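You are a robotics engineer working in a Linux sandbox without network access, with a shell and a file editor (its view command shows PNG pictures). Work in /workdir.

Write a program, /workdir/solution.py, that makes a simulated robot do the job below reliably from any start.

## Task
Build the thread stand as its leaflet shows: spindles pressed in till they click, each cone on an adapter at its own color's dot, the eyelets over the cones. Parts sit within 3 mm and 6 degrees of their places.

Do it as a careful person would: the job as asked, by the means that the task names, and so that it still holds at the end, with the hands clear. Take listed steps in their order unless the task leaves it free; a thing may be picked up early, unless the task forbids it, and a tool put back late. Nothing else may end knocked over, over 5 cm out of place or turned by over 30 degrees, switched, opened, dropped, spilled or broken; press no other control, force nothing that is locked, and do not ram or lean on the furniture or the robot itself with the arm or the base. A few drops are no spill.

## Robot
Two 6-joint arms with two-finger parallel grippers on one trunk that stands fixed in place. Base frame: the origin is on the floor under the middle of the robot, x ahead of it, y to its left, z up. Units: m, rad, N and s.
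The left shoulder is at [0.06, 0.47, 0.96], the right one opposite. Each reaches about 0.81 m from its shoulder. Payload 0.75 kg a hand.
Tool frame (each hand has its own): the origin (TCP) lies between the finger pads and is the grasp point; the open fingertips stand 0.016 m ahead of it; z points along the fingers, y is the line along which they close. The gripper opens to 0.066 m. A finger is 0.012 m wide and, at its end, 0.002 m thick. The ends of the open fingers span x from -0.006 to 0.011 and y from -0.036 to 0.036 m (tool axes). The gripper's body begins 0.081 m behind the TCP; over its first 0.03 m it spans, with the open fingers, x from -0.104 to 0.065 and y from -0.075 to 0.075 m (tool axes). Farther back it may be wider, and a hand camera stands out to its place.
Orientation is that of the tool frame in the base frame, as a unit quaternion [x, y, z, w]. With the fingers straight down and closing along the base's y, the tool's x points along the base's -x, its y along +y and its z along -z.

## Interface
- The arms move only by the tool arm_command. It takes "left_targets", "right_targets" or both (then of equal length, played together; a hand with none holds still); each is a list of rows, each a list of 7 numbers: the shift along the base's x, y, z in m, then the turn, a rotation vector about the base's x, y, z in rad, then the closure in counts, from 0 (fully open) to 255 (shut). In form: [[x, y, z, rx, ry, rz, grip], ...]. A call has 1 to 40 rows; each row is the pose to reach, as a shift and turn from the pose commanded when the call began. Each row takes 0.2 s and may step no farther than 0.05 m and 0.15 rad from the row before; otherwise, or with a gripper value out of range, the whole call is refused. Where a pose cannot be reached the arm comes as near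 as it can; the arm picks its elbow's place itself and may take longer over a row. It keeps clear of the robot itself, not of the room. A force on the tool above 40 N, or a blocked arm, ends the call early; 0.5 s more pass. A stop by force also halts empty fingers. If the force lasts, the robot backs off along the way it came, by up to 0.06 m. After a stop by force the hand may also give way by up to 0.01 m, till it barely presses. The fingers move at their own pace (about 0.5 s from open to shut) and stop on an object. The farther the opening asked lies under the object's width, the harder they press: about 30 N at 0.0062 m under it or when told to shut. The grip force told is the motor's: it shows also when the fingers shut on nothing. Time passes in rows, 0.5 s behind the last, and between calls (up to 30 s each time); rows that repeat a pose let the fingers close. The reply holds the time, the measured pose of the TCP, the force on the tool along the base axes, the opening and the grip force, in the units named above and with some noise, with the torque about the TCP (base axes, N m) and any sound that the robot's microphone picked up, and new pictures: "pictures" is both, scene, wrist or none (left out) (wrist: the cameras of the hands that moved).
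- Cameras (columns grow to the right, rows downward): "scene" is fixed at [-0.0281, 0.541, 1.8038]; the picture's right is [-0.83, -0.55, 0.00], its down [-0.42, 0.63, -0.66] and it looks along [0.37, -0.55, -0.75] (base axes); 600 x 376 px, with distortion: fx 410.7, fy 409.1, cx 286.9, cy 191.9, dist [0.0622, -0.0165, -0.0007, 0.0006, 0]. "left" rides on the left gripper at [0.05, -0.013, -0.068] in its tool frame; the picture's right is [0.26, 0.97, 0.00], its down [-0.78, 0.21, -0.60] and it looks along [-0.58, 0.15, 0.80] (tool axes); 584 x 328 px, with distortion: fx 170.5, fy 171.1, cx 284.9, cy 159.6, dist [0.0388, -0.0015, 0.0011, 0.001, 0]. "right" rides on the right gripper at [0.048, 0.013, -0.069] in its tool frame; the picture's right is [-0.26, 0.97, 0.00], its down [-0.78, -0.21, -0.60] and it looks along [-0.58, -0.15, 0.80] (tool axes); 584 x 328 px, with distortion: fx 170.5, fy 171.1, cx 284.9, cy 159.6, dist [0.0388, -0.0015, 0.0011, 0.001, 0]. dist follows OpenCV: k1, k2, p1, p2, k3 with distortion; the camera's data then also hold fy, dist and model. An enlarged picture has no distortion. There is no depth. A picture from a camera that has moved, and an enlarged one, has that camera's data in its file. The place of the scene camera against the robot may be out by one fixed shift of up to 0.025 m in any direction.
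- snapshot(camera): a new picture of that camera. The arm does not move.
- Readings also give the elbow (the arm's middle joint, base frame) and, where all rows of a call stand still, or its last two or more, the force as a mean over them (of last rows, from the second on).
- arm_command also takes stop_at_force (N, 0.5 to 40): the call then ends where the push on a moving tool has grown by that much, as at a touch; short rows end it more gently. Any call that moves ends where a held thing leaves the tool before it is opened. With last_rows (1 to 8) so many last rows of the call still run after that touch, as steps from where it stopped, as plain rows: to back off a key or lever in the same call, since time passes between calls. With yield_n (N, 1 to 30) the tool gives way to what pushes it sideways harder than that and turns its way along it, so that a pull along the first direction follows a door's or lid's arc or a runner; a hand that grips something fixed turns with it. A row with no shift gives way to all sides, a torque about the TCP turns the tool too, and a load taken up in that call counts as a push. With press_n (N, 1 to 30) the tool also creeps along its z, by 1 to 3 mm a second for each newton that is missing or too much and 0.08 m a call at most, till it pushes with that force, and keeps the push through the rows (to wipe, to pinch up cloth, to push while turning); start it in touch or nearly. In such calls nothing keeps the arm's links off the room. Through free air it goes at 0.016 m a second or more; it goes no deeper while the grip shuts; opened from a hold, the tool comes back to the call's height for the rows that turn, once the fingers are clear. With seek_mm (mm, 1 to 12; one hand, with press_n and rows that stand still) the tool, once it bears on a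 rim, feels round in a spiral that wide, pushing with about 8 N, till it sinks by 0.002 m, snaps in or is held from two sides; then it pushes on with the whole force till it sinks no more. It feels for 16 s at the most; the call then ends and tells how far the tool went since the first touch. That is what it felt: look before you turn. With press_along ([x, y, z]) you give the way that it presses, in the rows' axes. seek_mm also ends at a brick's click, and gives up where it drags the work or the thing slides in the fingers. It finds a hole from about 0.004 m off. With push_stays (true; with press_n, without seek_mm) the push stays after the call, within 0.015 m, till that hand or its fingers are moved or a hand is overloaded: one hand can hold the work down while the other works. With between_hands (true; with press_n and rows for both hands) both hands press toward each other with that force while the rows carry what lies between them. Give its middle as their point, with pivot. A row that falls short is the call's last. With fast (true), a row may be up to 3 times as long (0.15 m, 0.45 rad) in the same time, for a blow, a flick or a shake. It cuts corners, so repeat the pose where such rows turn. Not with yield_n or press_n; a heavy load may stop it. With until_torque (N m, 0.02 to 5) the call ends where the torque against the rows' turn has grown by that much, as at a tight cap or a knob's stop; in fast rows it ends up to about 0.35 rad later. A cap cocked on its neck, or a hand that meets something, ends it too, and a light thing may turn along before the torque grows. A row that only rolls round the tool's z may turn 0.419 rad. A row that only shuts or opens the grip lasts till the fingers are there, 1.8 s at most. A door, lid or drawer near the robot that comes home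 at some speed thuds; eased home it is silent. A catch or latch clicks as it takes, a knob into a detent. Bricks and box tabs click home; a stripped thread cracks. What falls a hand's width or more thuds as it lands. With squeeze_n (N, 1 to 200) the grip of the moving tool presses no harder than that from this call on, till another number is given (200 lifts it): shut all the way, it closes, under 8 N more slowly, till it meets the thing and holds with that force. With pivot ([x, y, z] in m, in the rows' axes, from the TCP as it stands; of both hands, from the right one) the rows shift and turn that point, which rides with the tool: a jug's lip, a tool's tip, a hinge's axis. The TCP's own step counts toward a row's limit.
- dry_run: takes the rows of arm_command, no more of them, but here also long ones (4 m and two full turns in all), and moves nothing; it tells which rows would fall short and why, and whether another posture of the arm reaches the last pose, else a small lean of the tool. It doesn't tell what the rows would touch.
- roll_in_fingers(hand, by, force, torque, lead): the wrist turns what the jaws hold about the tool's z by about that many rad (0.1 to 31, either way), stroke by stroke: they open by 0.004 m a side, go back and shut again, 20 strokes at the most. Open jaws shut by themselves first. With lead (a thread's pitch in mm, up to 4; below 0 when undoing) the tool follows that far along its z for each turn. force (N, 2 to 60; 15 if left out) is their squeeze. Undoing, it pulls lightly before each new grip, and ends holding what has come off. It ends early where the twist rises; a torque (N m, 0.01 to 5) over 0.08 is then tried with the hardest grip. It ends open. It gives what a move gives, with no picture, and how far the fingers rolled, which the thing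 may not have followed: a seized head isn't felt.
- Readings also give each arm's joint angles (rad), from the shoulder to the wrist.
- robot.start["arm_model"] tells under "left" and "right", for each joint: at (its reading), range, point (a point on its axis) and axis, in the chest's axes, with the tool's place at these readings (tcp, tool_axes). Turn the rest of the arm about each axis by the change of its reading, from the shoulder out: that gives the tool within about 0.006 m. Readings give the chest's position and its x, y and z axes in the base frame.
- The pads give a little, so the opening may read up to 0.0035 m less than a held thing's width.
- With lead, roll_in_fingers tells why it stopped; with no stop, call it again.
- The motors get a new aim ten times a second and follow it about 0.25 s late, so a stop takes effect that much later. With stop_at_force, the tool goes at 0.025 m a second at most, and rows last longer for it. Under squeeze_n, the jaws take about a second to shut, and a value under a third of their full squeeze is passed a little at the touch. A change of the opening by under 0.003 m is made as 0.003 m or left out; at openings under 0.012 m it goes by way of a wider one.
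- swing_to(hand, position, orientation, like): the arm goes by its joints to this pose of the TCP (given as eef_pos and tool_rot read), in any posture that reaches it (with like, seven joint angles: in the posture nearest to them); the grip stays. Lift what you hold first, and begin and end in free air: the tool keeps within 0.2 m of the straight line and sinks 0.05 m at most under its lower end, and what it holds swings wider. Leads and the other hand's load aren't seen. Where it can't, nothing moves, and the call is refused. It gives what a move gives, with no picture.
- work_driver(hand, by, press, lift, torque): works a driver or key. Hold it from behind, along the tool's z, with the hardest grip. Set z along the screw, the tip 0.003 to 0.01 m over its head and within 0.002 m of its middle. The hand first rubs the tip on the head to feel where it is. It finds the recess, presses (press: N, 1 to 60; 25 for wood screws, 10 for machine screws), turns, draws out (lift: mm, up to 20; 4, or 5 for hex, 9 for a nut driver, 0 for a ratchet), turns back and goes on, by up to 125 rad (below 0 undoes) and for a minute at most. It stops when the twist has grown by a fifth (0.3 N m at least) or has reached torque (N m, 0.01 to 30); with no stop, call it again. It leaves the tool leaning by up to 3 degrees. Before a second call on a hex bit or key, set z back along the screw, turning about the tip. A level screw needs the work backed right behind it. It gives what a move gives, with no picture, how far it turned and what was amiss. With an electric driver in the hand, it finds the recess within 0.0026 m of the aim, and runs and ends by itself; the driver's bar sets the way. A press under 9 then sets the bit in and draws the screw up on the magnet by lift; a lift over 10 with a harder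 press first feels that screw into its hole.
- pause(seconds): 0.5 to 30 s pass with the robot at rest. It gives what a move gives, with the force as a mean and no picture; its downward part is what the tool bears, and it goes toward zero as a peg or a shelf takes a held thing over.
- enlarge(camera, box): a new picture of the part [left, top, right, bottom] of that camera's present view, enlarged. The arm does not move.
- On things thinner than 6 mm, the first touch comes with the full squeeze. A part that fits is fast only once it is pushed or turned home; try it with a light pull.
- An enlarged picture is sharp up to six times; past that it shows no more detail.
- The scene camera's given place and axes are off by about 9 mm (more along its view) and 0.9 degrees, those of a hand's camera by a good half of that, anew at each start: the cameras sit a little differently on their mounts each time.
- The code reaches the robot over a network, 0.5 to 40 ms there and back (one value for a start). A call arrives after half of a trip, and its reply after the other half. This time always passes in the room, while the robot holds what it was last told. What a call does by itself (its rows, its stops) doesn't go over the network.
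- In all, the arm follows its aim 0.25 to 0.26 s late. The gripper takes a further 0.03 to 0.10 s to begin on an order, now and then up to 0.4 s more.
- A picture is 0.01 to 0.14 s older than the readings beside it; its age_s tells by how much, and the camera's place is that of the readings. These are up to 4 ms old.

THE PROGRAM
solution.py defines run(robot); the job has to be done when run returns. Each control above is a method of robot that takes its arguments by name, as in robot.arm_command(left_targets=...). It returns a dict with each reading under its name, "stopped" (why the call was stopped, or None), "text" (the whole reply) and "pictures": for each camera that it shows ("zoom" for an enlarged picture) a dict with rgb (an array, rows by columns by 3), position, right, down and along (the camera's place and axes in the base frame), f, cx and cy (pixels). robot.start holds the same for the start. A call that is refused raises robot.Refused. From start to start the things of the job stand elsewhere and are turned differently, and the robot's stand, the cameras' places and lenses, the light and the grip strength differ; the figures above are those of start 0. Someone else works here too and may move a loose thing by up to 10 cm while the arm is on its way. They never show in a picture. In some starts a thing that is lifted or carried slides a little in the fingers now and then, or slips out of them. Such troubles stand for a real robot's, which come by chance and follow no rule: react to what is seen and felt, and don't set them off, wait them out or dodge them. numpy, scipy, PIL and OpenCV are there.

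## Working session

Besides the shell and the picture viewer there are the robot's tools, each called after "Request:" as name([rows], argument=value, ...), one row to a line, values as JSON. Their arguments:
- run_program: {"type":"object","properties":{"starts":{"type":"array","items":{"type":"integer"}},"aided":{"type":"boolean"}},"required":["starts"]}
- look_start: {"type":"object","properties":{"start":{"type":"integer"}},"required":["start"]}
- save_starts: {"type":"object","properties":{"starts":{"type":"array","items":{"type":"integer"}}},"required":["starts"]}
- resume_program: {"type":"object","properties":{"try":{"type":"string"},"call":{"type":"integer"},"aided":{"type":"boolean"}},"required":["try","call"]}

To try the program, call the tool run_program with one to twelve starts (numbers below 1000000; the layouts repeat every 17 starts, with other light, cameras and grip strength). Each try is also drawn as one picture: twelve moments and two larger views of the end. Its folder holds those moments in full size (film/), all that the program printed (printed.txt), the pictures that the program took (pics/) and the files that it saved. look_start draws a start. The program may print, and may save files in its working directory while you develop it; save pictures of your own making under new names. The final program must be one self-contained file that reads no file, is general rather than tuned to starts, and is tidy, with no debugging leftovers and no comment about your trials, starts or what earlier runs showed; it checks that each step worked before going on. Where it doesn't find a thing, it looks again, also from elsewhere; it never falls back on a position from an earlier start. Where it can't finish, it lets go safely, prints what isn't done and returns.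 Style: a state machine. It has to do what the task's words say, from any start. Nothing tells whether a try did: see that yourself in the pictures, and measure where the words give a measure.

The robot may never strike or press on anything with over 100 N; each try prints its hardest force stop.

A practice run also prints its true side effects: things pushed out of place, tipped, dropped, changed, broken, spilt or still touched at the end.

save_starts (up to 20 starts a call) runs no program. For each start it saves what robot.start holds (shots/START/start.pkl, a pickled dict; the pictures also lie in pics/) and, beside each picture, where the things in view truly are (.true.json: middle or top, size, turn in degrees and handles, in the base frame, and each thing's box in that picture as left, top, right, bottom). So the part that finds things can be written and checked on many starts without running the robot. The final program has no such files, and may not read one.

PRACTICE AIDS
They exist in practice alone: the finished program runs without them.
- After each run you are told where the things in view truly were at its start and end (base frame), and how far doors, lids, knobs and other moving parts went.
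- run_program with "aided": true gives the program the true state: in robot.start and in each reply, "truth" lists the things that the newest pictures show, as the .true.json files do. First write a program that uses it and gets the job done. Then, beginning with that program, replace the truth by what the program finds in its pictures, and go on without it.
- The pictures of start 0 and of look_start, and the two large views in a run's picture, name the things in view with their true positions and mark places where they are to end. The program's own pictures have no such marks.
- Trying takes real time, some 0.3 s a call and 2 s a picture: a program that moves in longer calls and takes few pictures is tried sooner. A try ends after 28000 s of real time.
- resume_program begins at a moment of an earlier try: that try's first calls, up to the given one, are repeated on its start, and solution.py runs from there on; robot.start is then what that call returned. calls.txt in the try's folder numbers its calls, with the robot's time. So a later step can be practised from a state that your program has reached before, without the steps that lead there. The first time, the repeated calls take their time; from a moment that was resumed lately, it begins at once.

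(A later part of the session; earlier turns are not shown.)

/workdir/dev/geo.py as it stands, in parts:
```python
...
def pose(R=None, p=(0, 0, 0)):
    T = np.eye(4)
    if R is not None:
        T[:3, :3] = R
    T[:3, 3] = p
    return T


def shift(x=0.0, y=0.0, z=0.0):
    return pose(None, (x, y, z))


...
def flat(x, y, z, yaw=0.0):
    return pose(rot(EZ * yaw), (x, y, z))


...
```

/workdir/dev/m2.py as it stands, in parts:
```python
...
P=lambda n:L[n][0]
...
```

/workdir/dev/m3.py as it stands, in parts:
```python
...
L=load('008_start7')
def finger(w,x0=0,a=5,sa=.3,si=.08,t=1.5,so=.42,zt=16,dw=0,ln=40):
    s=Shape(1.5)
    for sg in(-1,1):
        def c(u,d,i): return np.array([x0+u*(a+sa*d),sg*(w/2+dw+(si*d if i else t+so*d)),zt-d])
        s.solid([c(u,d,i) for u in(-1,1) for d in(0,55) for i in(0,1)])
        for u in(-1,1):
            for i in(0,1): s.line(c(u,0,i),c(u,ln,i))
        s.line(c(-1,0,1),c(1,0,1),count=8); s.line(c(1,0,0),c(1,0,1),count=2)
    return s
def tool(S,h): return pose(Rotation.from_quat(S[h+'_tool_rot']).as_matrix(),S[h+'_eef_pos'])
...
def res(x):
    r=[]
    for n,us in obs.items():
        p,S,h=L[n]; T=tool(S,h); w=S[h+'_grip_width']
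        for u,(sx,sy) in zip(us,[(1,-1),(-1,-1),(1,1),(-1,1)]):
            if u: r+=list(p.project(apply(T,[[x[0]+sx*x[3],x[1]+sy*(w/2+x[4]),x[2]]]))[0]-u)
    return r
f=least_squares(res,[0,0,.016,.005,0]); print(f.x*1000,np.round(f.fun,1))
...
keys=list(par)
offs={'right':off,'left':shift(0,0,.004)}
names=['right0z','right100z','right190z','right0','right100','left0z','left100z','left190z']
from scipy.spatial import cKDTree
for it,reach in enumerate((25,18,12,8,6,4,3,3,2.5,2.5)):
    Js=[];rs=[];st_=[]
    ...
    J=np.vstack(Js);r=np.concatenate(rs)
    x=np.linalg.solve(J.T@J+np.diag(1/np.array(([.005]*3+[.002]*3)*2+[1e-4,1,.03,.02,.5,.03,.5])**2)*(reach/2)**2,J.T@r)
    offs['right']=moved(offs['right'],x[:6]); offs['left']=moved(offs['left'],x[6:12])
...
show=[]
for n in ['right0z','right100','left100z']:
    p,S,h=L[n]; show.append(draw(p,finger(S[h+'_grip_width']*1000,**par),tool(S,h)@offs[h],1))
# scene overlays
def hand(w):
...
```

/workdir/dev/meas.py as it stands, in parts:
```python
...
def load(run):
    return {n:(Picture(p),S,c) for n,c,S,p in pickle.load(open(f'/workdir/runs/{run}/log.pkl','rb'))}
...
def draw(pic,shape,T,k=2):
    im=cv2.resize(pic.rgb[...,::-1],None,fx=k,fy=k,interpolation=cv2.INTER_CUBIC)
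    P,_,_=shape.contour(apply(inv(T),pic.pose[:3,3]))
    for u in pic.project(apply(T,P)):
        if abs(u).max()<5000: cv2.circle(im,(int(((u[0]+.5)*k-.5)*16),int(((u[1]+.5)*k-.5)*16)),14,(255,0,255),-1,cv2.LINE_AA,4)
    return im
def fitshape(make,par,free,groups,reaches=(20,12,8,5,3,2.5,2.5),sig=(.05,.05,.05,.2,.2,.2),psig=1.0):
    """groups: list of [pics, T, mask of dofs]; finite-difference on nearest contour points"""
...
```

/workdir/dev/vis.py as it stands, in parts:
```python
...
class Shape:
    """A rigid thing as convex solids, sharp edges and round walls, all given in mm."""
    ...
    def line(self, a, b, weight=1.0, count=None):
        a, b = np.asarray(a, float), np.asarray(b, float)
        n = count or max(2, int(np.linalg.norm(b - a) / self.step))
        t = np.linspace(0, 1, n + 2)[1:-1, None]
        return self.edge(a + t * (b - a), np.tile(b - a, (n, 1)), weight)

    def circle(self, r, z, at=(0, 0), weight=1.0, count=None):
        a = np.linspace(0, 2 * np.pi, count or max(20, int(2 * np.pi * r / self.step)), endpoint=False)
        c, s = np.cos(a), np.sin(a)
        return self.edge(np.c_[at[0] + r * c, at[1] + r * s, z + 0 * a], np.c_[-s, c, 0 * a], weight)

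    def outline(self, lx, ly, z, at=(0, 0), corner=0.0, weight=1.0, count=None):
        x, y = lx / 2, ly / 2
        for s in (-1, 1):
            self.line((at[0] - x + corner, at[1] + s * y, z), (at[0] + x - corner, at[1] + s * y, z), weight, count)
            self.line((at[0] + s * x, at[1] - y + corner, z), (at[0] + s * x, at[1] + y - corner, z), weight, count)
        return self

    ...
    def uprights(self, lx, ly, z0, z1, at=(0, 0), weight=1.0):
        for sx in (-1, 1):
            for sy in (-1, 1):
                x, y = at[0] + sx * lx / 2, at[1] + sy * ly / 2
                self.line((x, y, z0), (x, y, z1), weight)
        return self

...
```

View /workdir/v/a.png

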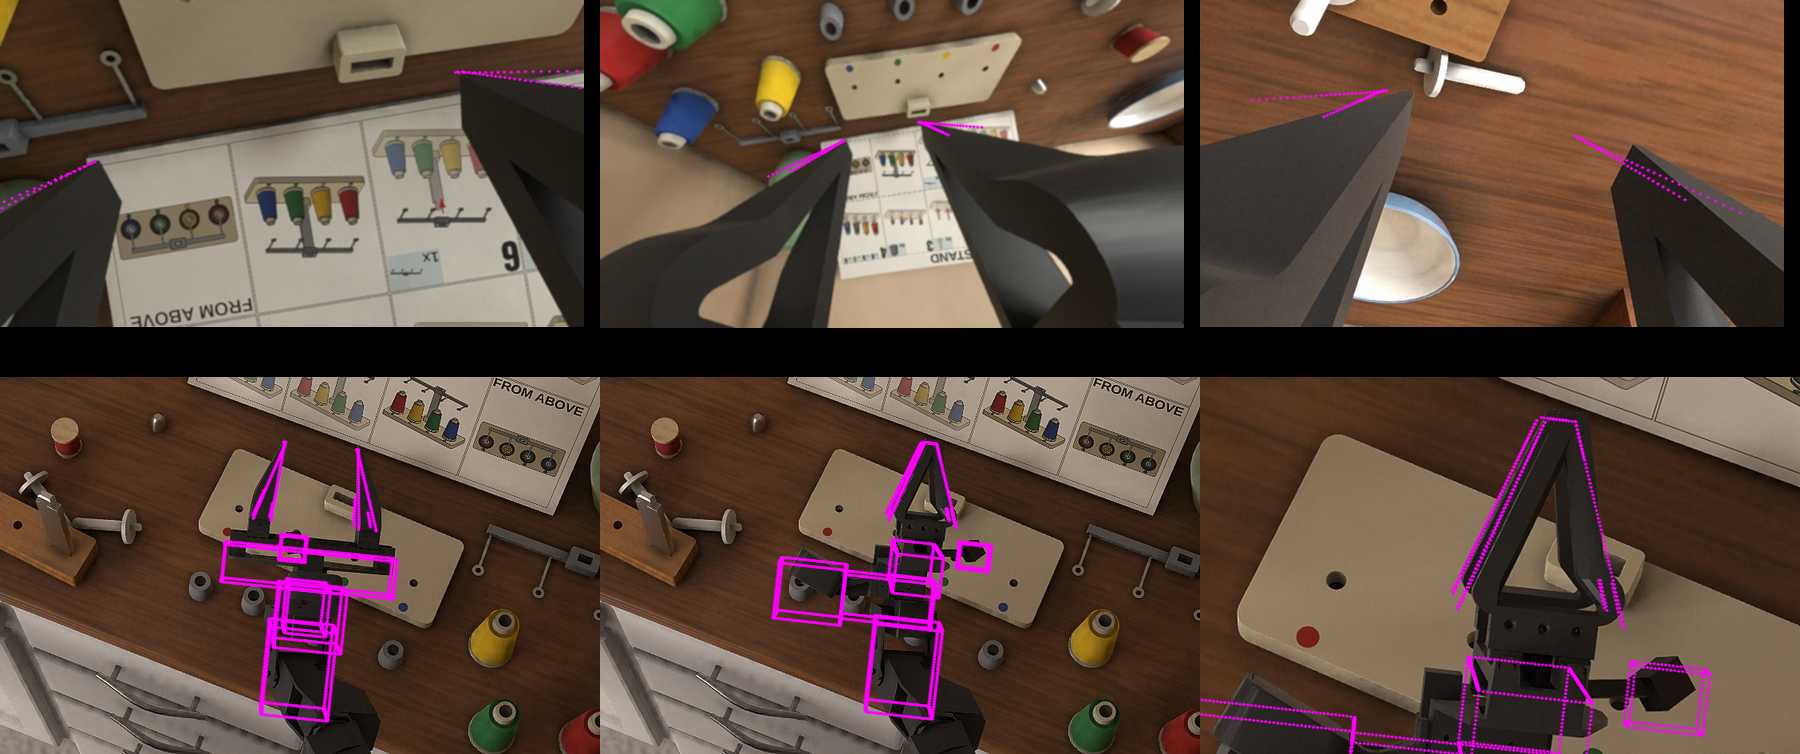

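```bash
cd /workdir/dev; python3 - <<'E'
s=open('m3.py').read()
s=s.replace("offs={'right':off,'left':shift(0,0,.004)}","""obs={'left100z':[(212,92),None,(433,145),(411,188)]}
f2=least_squares(lambda x:res(np.r_[x,f.x[3:]]),[0,0,.016]); print(f2.x*1000,f2.fun)
offs={'right':off,'left':shift(f2.x[0],f2.x[1],f2.x[2]-.016)}""")
s=s.replace("[1e-4,1,.03,.02,.5,.03,.5]","[1e-4,1,.03,.02,.1,.03,.3]").replace("(25,18,12,8,6,4,3,3,2.5,2.5)","(8,8,6,6,4,4,3,3,2.5,2.5)").replace("sa=.3,si=.08,t=1.5,so=.42","sa=.3,si=.08,t=1.2,so=.4").replace("ln=40","ln=30")
s=s[:s.index('# scene overlays')].replace("tool(S,h)@offs[h],1))","tool(S,h)@offs[h],1.5))").replace("['right0z','right100','left100z']","['right0z','right100','left100z','right190z']")+"""
show=[s[:490] for s in show]
cv2.imwrite('../v/a.png',np.vstack([np.hstack(show[:2]),np.hstack(show[2:4])]))
"""
open('m3.py','w').write(s)
E
python3 m3.py
```

```text
[1.04309303e+00 8.00924734e-02 1.02166351e+01 5.09502184e+00
 9.04813561e-03] [-0.4  1.9  2.3  1.1 -0.5 -0.7  1.1 -2.1 -0.3  1.9  0.9  1.7 -1.5 -0.1
  0.  -3.1 -0.6  0.8  0.3  1.4 -0.9 -2.2]
[7.1342844  6.31004646 8.13442921] [ 0.55756399 -0.83602033  0.28914674 -0.51580218 -0.94560284  1.50549256]
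[np.float64(0.59), np.float64(0.72), np.float64(0.61), np.float64(0.49), np.float64(0.56), np.float64(0.5), np.float64(0.51), np.float64(0.64)] {'x0': np.float64(-0.0), 'a': np.float64(5.088), 'sa': np.float64(0.326), 'si': np.float64(0.09), 't': np.float64(1.238), 'so': np.float64(0.302), 'dw': np.float64(0.02)}
right [ 0.99 -0.06 -5.3   0.01  0.22  0.48] [ 45.25475852  11.62542698 -64.3215039 ]
left [ 6.55  6.64 -6.71  0.09 -0.   -0.48] [ 42.58832272 -18.64542457 -63.39345072]
```

View /workdir/v/a.png

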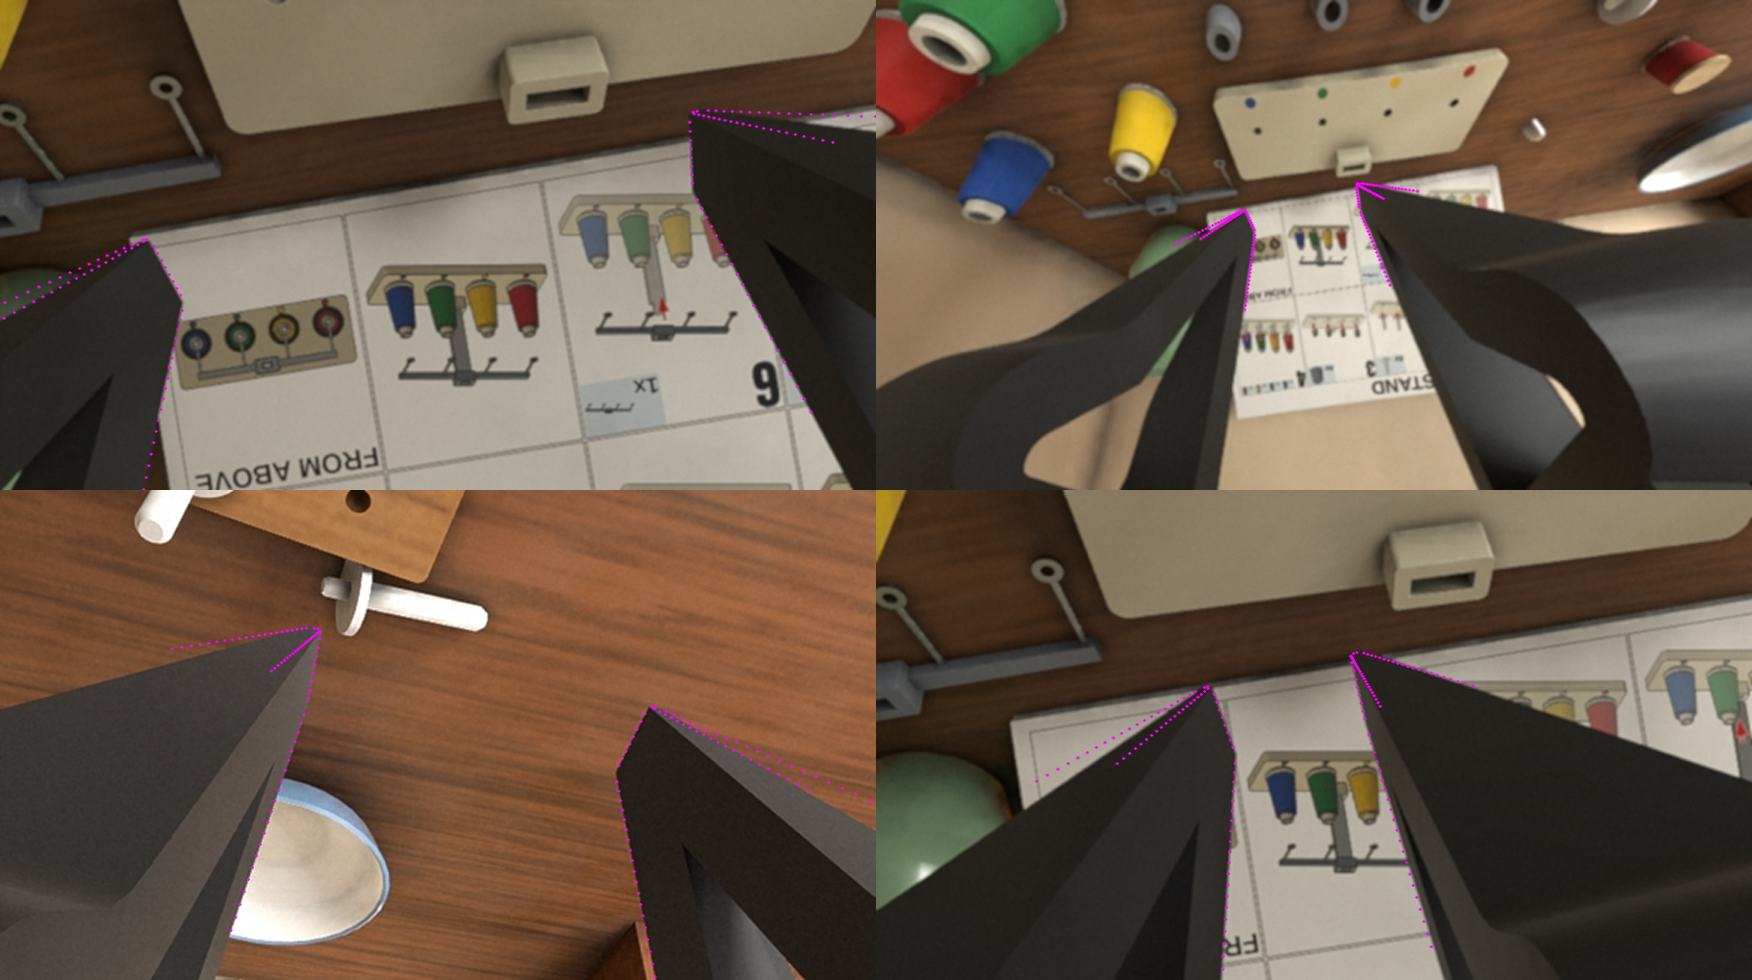

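```bash
cd /workdir/dev; python3 - <<'E'
s=open('m3.py').read()
s=s.replace("def finger(w,x0=0,a=5,sa=.3,","def finger(w,x0=0,a=5,sb=.3,sa=.3,").replace("x0+u*(a+sa*d)","x0+u*(a+(sa if u>0 else sb)*d)").replace("sa=.3,si=.08,t=1.2","sa=.22,sb=.33,si=.08,t=1.2").replace("[1e-4,1,.03,.02,.1,.03,.3]","[1e-4,1,.03,.03,.02,.3,.03,.3]").replace("(8,8,6,6,4,4,","(8,8,8,8,6,6,4,4,")
open('m3.py','w').write(s)
E
python3 m3.py | tail -3; cp ../v/a.png ../v/b.png
cat > m4.py <<'E'
exec(open('m2.py').read().split('def spindle')[0])
L8=load('008_start7')
def bar(hx=22,hy=34,hz=16,ox=8.8,oy=15,bx=10,by=206,b0=0,b1=8,ex=-48,ro=6,ri=3,ez=2,wr=1.2):
    s=Shape(1.5).box(hx,hy,0,hz,corner=2).box(bx,by,b0,b1)
    s.outline(hx,hy,hz,corner=2).outline(hx,hy,0,corner=2).outline(ox,oy,hz).outline(bx,by,b1,count=30).outline(bx,by,b0,count=30)
    for y in(-99,-33,33,99):
        s.circle(ro,ez,(ex,y)).circle(ri,ez,(ex,y))
        for d in(-wr,wr): s.line((ex+7,y+d,ez-1),(-8,y+d,ez-1),count=8)
    return s
def pnp(p,uv,Pm,T):
    K=np.array([[p.f[0],0,p.centre[0]],[0,p.f[1],p.centre[1]],[0,0,1]]); T0=inv(p.pose)@T
    ok,r,t=cv2.solvePnP(np.array(Pm,float)*MM,np.array(uv,float),K,p.dist,cv2.Rodrigues(T0[:3,:3])[0],T0[:3,3].copy().reshape(3,1),True)
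    return p.pose@pose(rot(r.ravel()),t.ravel())
Tb=flat(.606,-.445,.909)
g=[[[P('s_bar')],Tb,(.003,.003,.0002,.002,.002,.02)]]
p=L8['b1y'][0]
g.append([[p,L8['b1z'][0]],pnp(p,[(152,60),(7,132),(313,166),(118,231),(568,72)],[(-48,-33,2),(-48,-99,2),(0,0,16),(5,-103,8),(5,103,8)],Tb)])
par=dict(hx=20,hy=32,hz=16,ox=8.8,oy=15,bx=10,by=206,b0=0,b1=8,ex=-48,ro=6,ri=3,ez=2,wr=1.2)
par=fitshape(bar,par,[k for k in par if k not in('hz',)],g,reaches=(10,8,8,6,6,5,5,4,3,3,2.5),psig=3)
show=[draw(p,bar(**par),x[1],1) for x in g for p in x[0]]; print(g[0][1][:3,3])
def mast(t=8,w=24,sh=144,tw=14,tt=8,h=158,c=1.5):
    s=Shape(1.5).box(t,w,0,sh).box(tt,tw,sh,h-c).uprights(t,w,24,sh).outline(t,w,sh).uprights(tt,tw,sh,h-c).outline(tt,tw,h-c).outline(tt-2*c,tw-2*c,h)
    return s
Tm=flat(.412,.06,.915,-6*DEG)
g=[[[P('s_mast')],Tm,(.003,.003,.0002,.02,.02,.02)]]
p=P('l1_mast2'); g.append([[p,P('l1_mast')],pnp(p,[(282,134),(381,153),(290,210),(349,221),(396,152)],[(-4,-12,144),(-4,12,144),(-4,-7,156.5),(-4,7,156.5),(4,12,144)],Tm)])
par=dict(t=8,w=24,sh=144,tw=14,tt=8,h=158,c=1.5)
par=fitshape(mast,par,[k for k in par if k not in('h','w')],g,reaches=(14,12,10,8,8,6,6,5,5,4,3,3,2.5),psig=3)
show+=[draw(p,mast(**par),x[1],1) for x in g for p in x[0]]
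show=[np.pad(s,((0,377-s.shape[0]),(0,600-s.shape[1]),(0,0))) for s in show]
cv2.imwrite('../v/a.png',np.vstack([np.hstack(show[:3]),np.hstack(show[3:6])]))
E
python3 m4.py
```

```text
rms [0.17, 0.25, 0.25]
{}
rms [0.24, 0.3, 0.31]
{'hx': 19.67, 'hy': 31.67, 'hz': 16.0, 'ox': 8.42, 'oy': 14.83, 'bx': 9.82, 'by': 207.89, 'b0': 0.45, 'b1': 6.42, 'ex': -48.22, 'ro': 5.98, 'ri': 2.84, 'ez': 4.33, 'wr': 1.29}
[ 0.60631522 -0.44475305  0.90882232]
rms [0.3, 0.37, 0.34]
{'t': 7.82, 'w': 24.0, 'sh': 140.43, 'tw': 13.71, 'tt': 7.57, 'h': 158.0, 'c': 0.18}  File "/workdir/dev/m3.py", line 4
    def finger(w,x0=0,a=5,sb=.3,sa=.22,sb=.33,si=.08,t=1.2,so=.4,zt=16,dw=0,ln=30):
                                       ^^
SyntaxError: duplicate argument 'sb' in function definition
```

View /workdir/v/a.png

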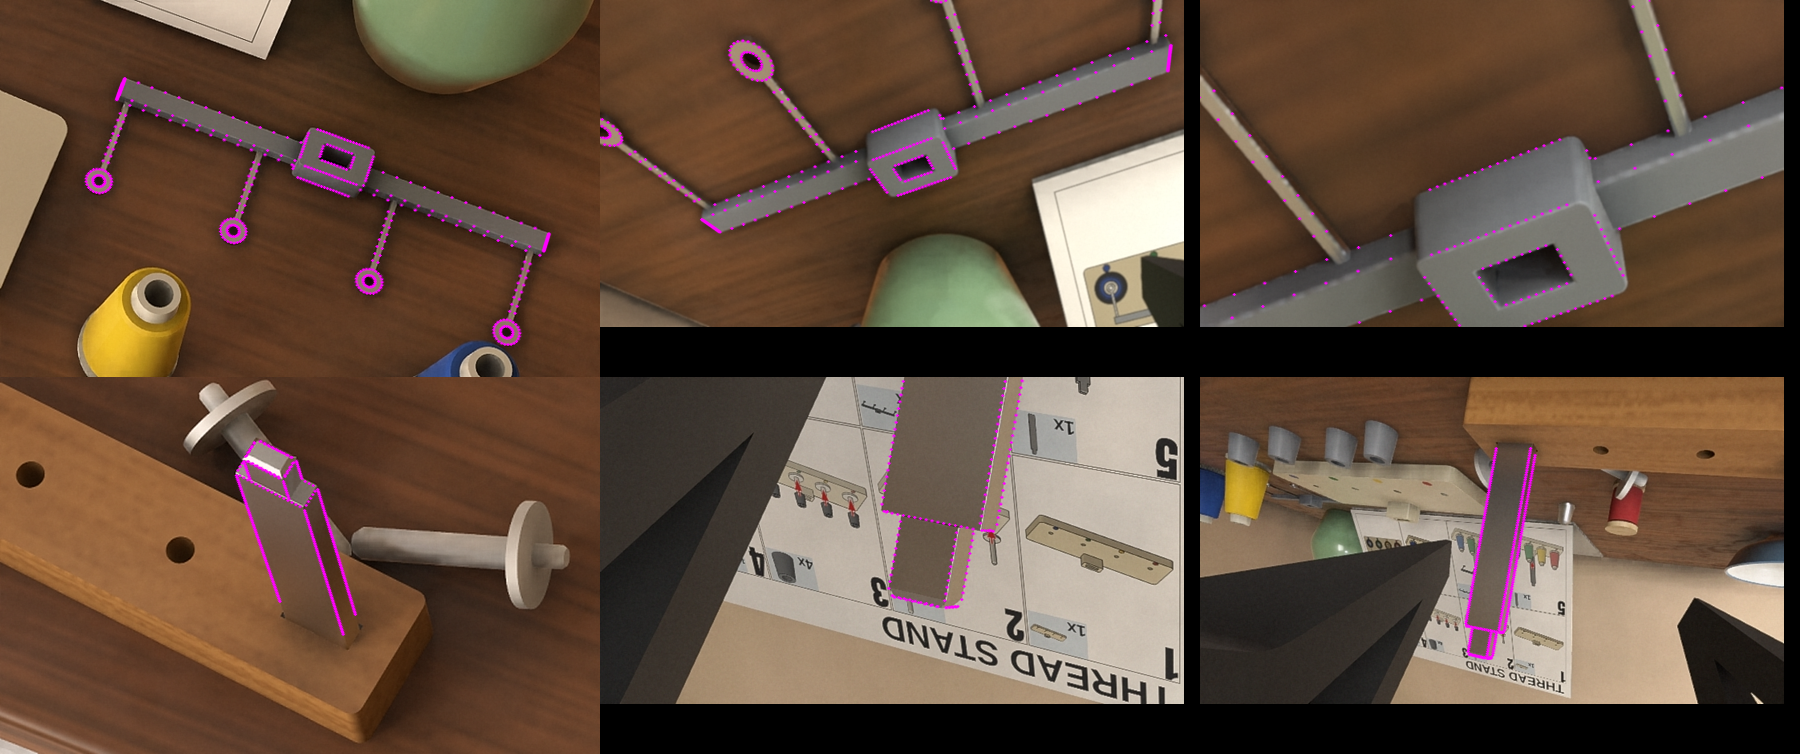

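```bash
cd /workdir/dev; sed -i 's/a=5,sb=.3,sa=.22/a=5,sa=.22/' m3.py; python3 m3.py | tail -3
```

```text
[np.float64(0.48), np.float64(0.62), np.float64(0.33), np.float64(0.36), np.float64(0.32), np.float64(0.32), np.float64(0.32), np.float64(0.22)] {'x0': np.float64(-0.0), 'a': np.float64(5.029), 'sa': np.float64(0.2), 'sb': np.float64(0.355), 'si': np.float64(0.101), 't': np.float64(1.817), 'so': np.float64(0.448), 'dw': np.float64(-0.062)}
right [ 1.19  0.03 -5.41  0.23 -0.31  0.66] [ 44.48890881  11.14122714 -64.66145974]
left [ 6.7   6.63 -7.07  0.26  0.22 -0.47] [ 42.69212377 -18.83194661 -62.80410786]
```

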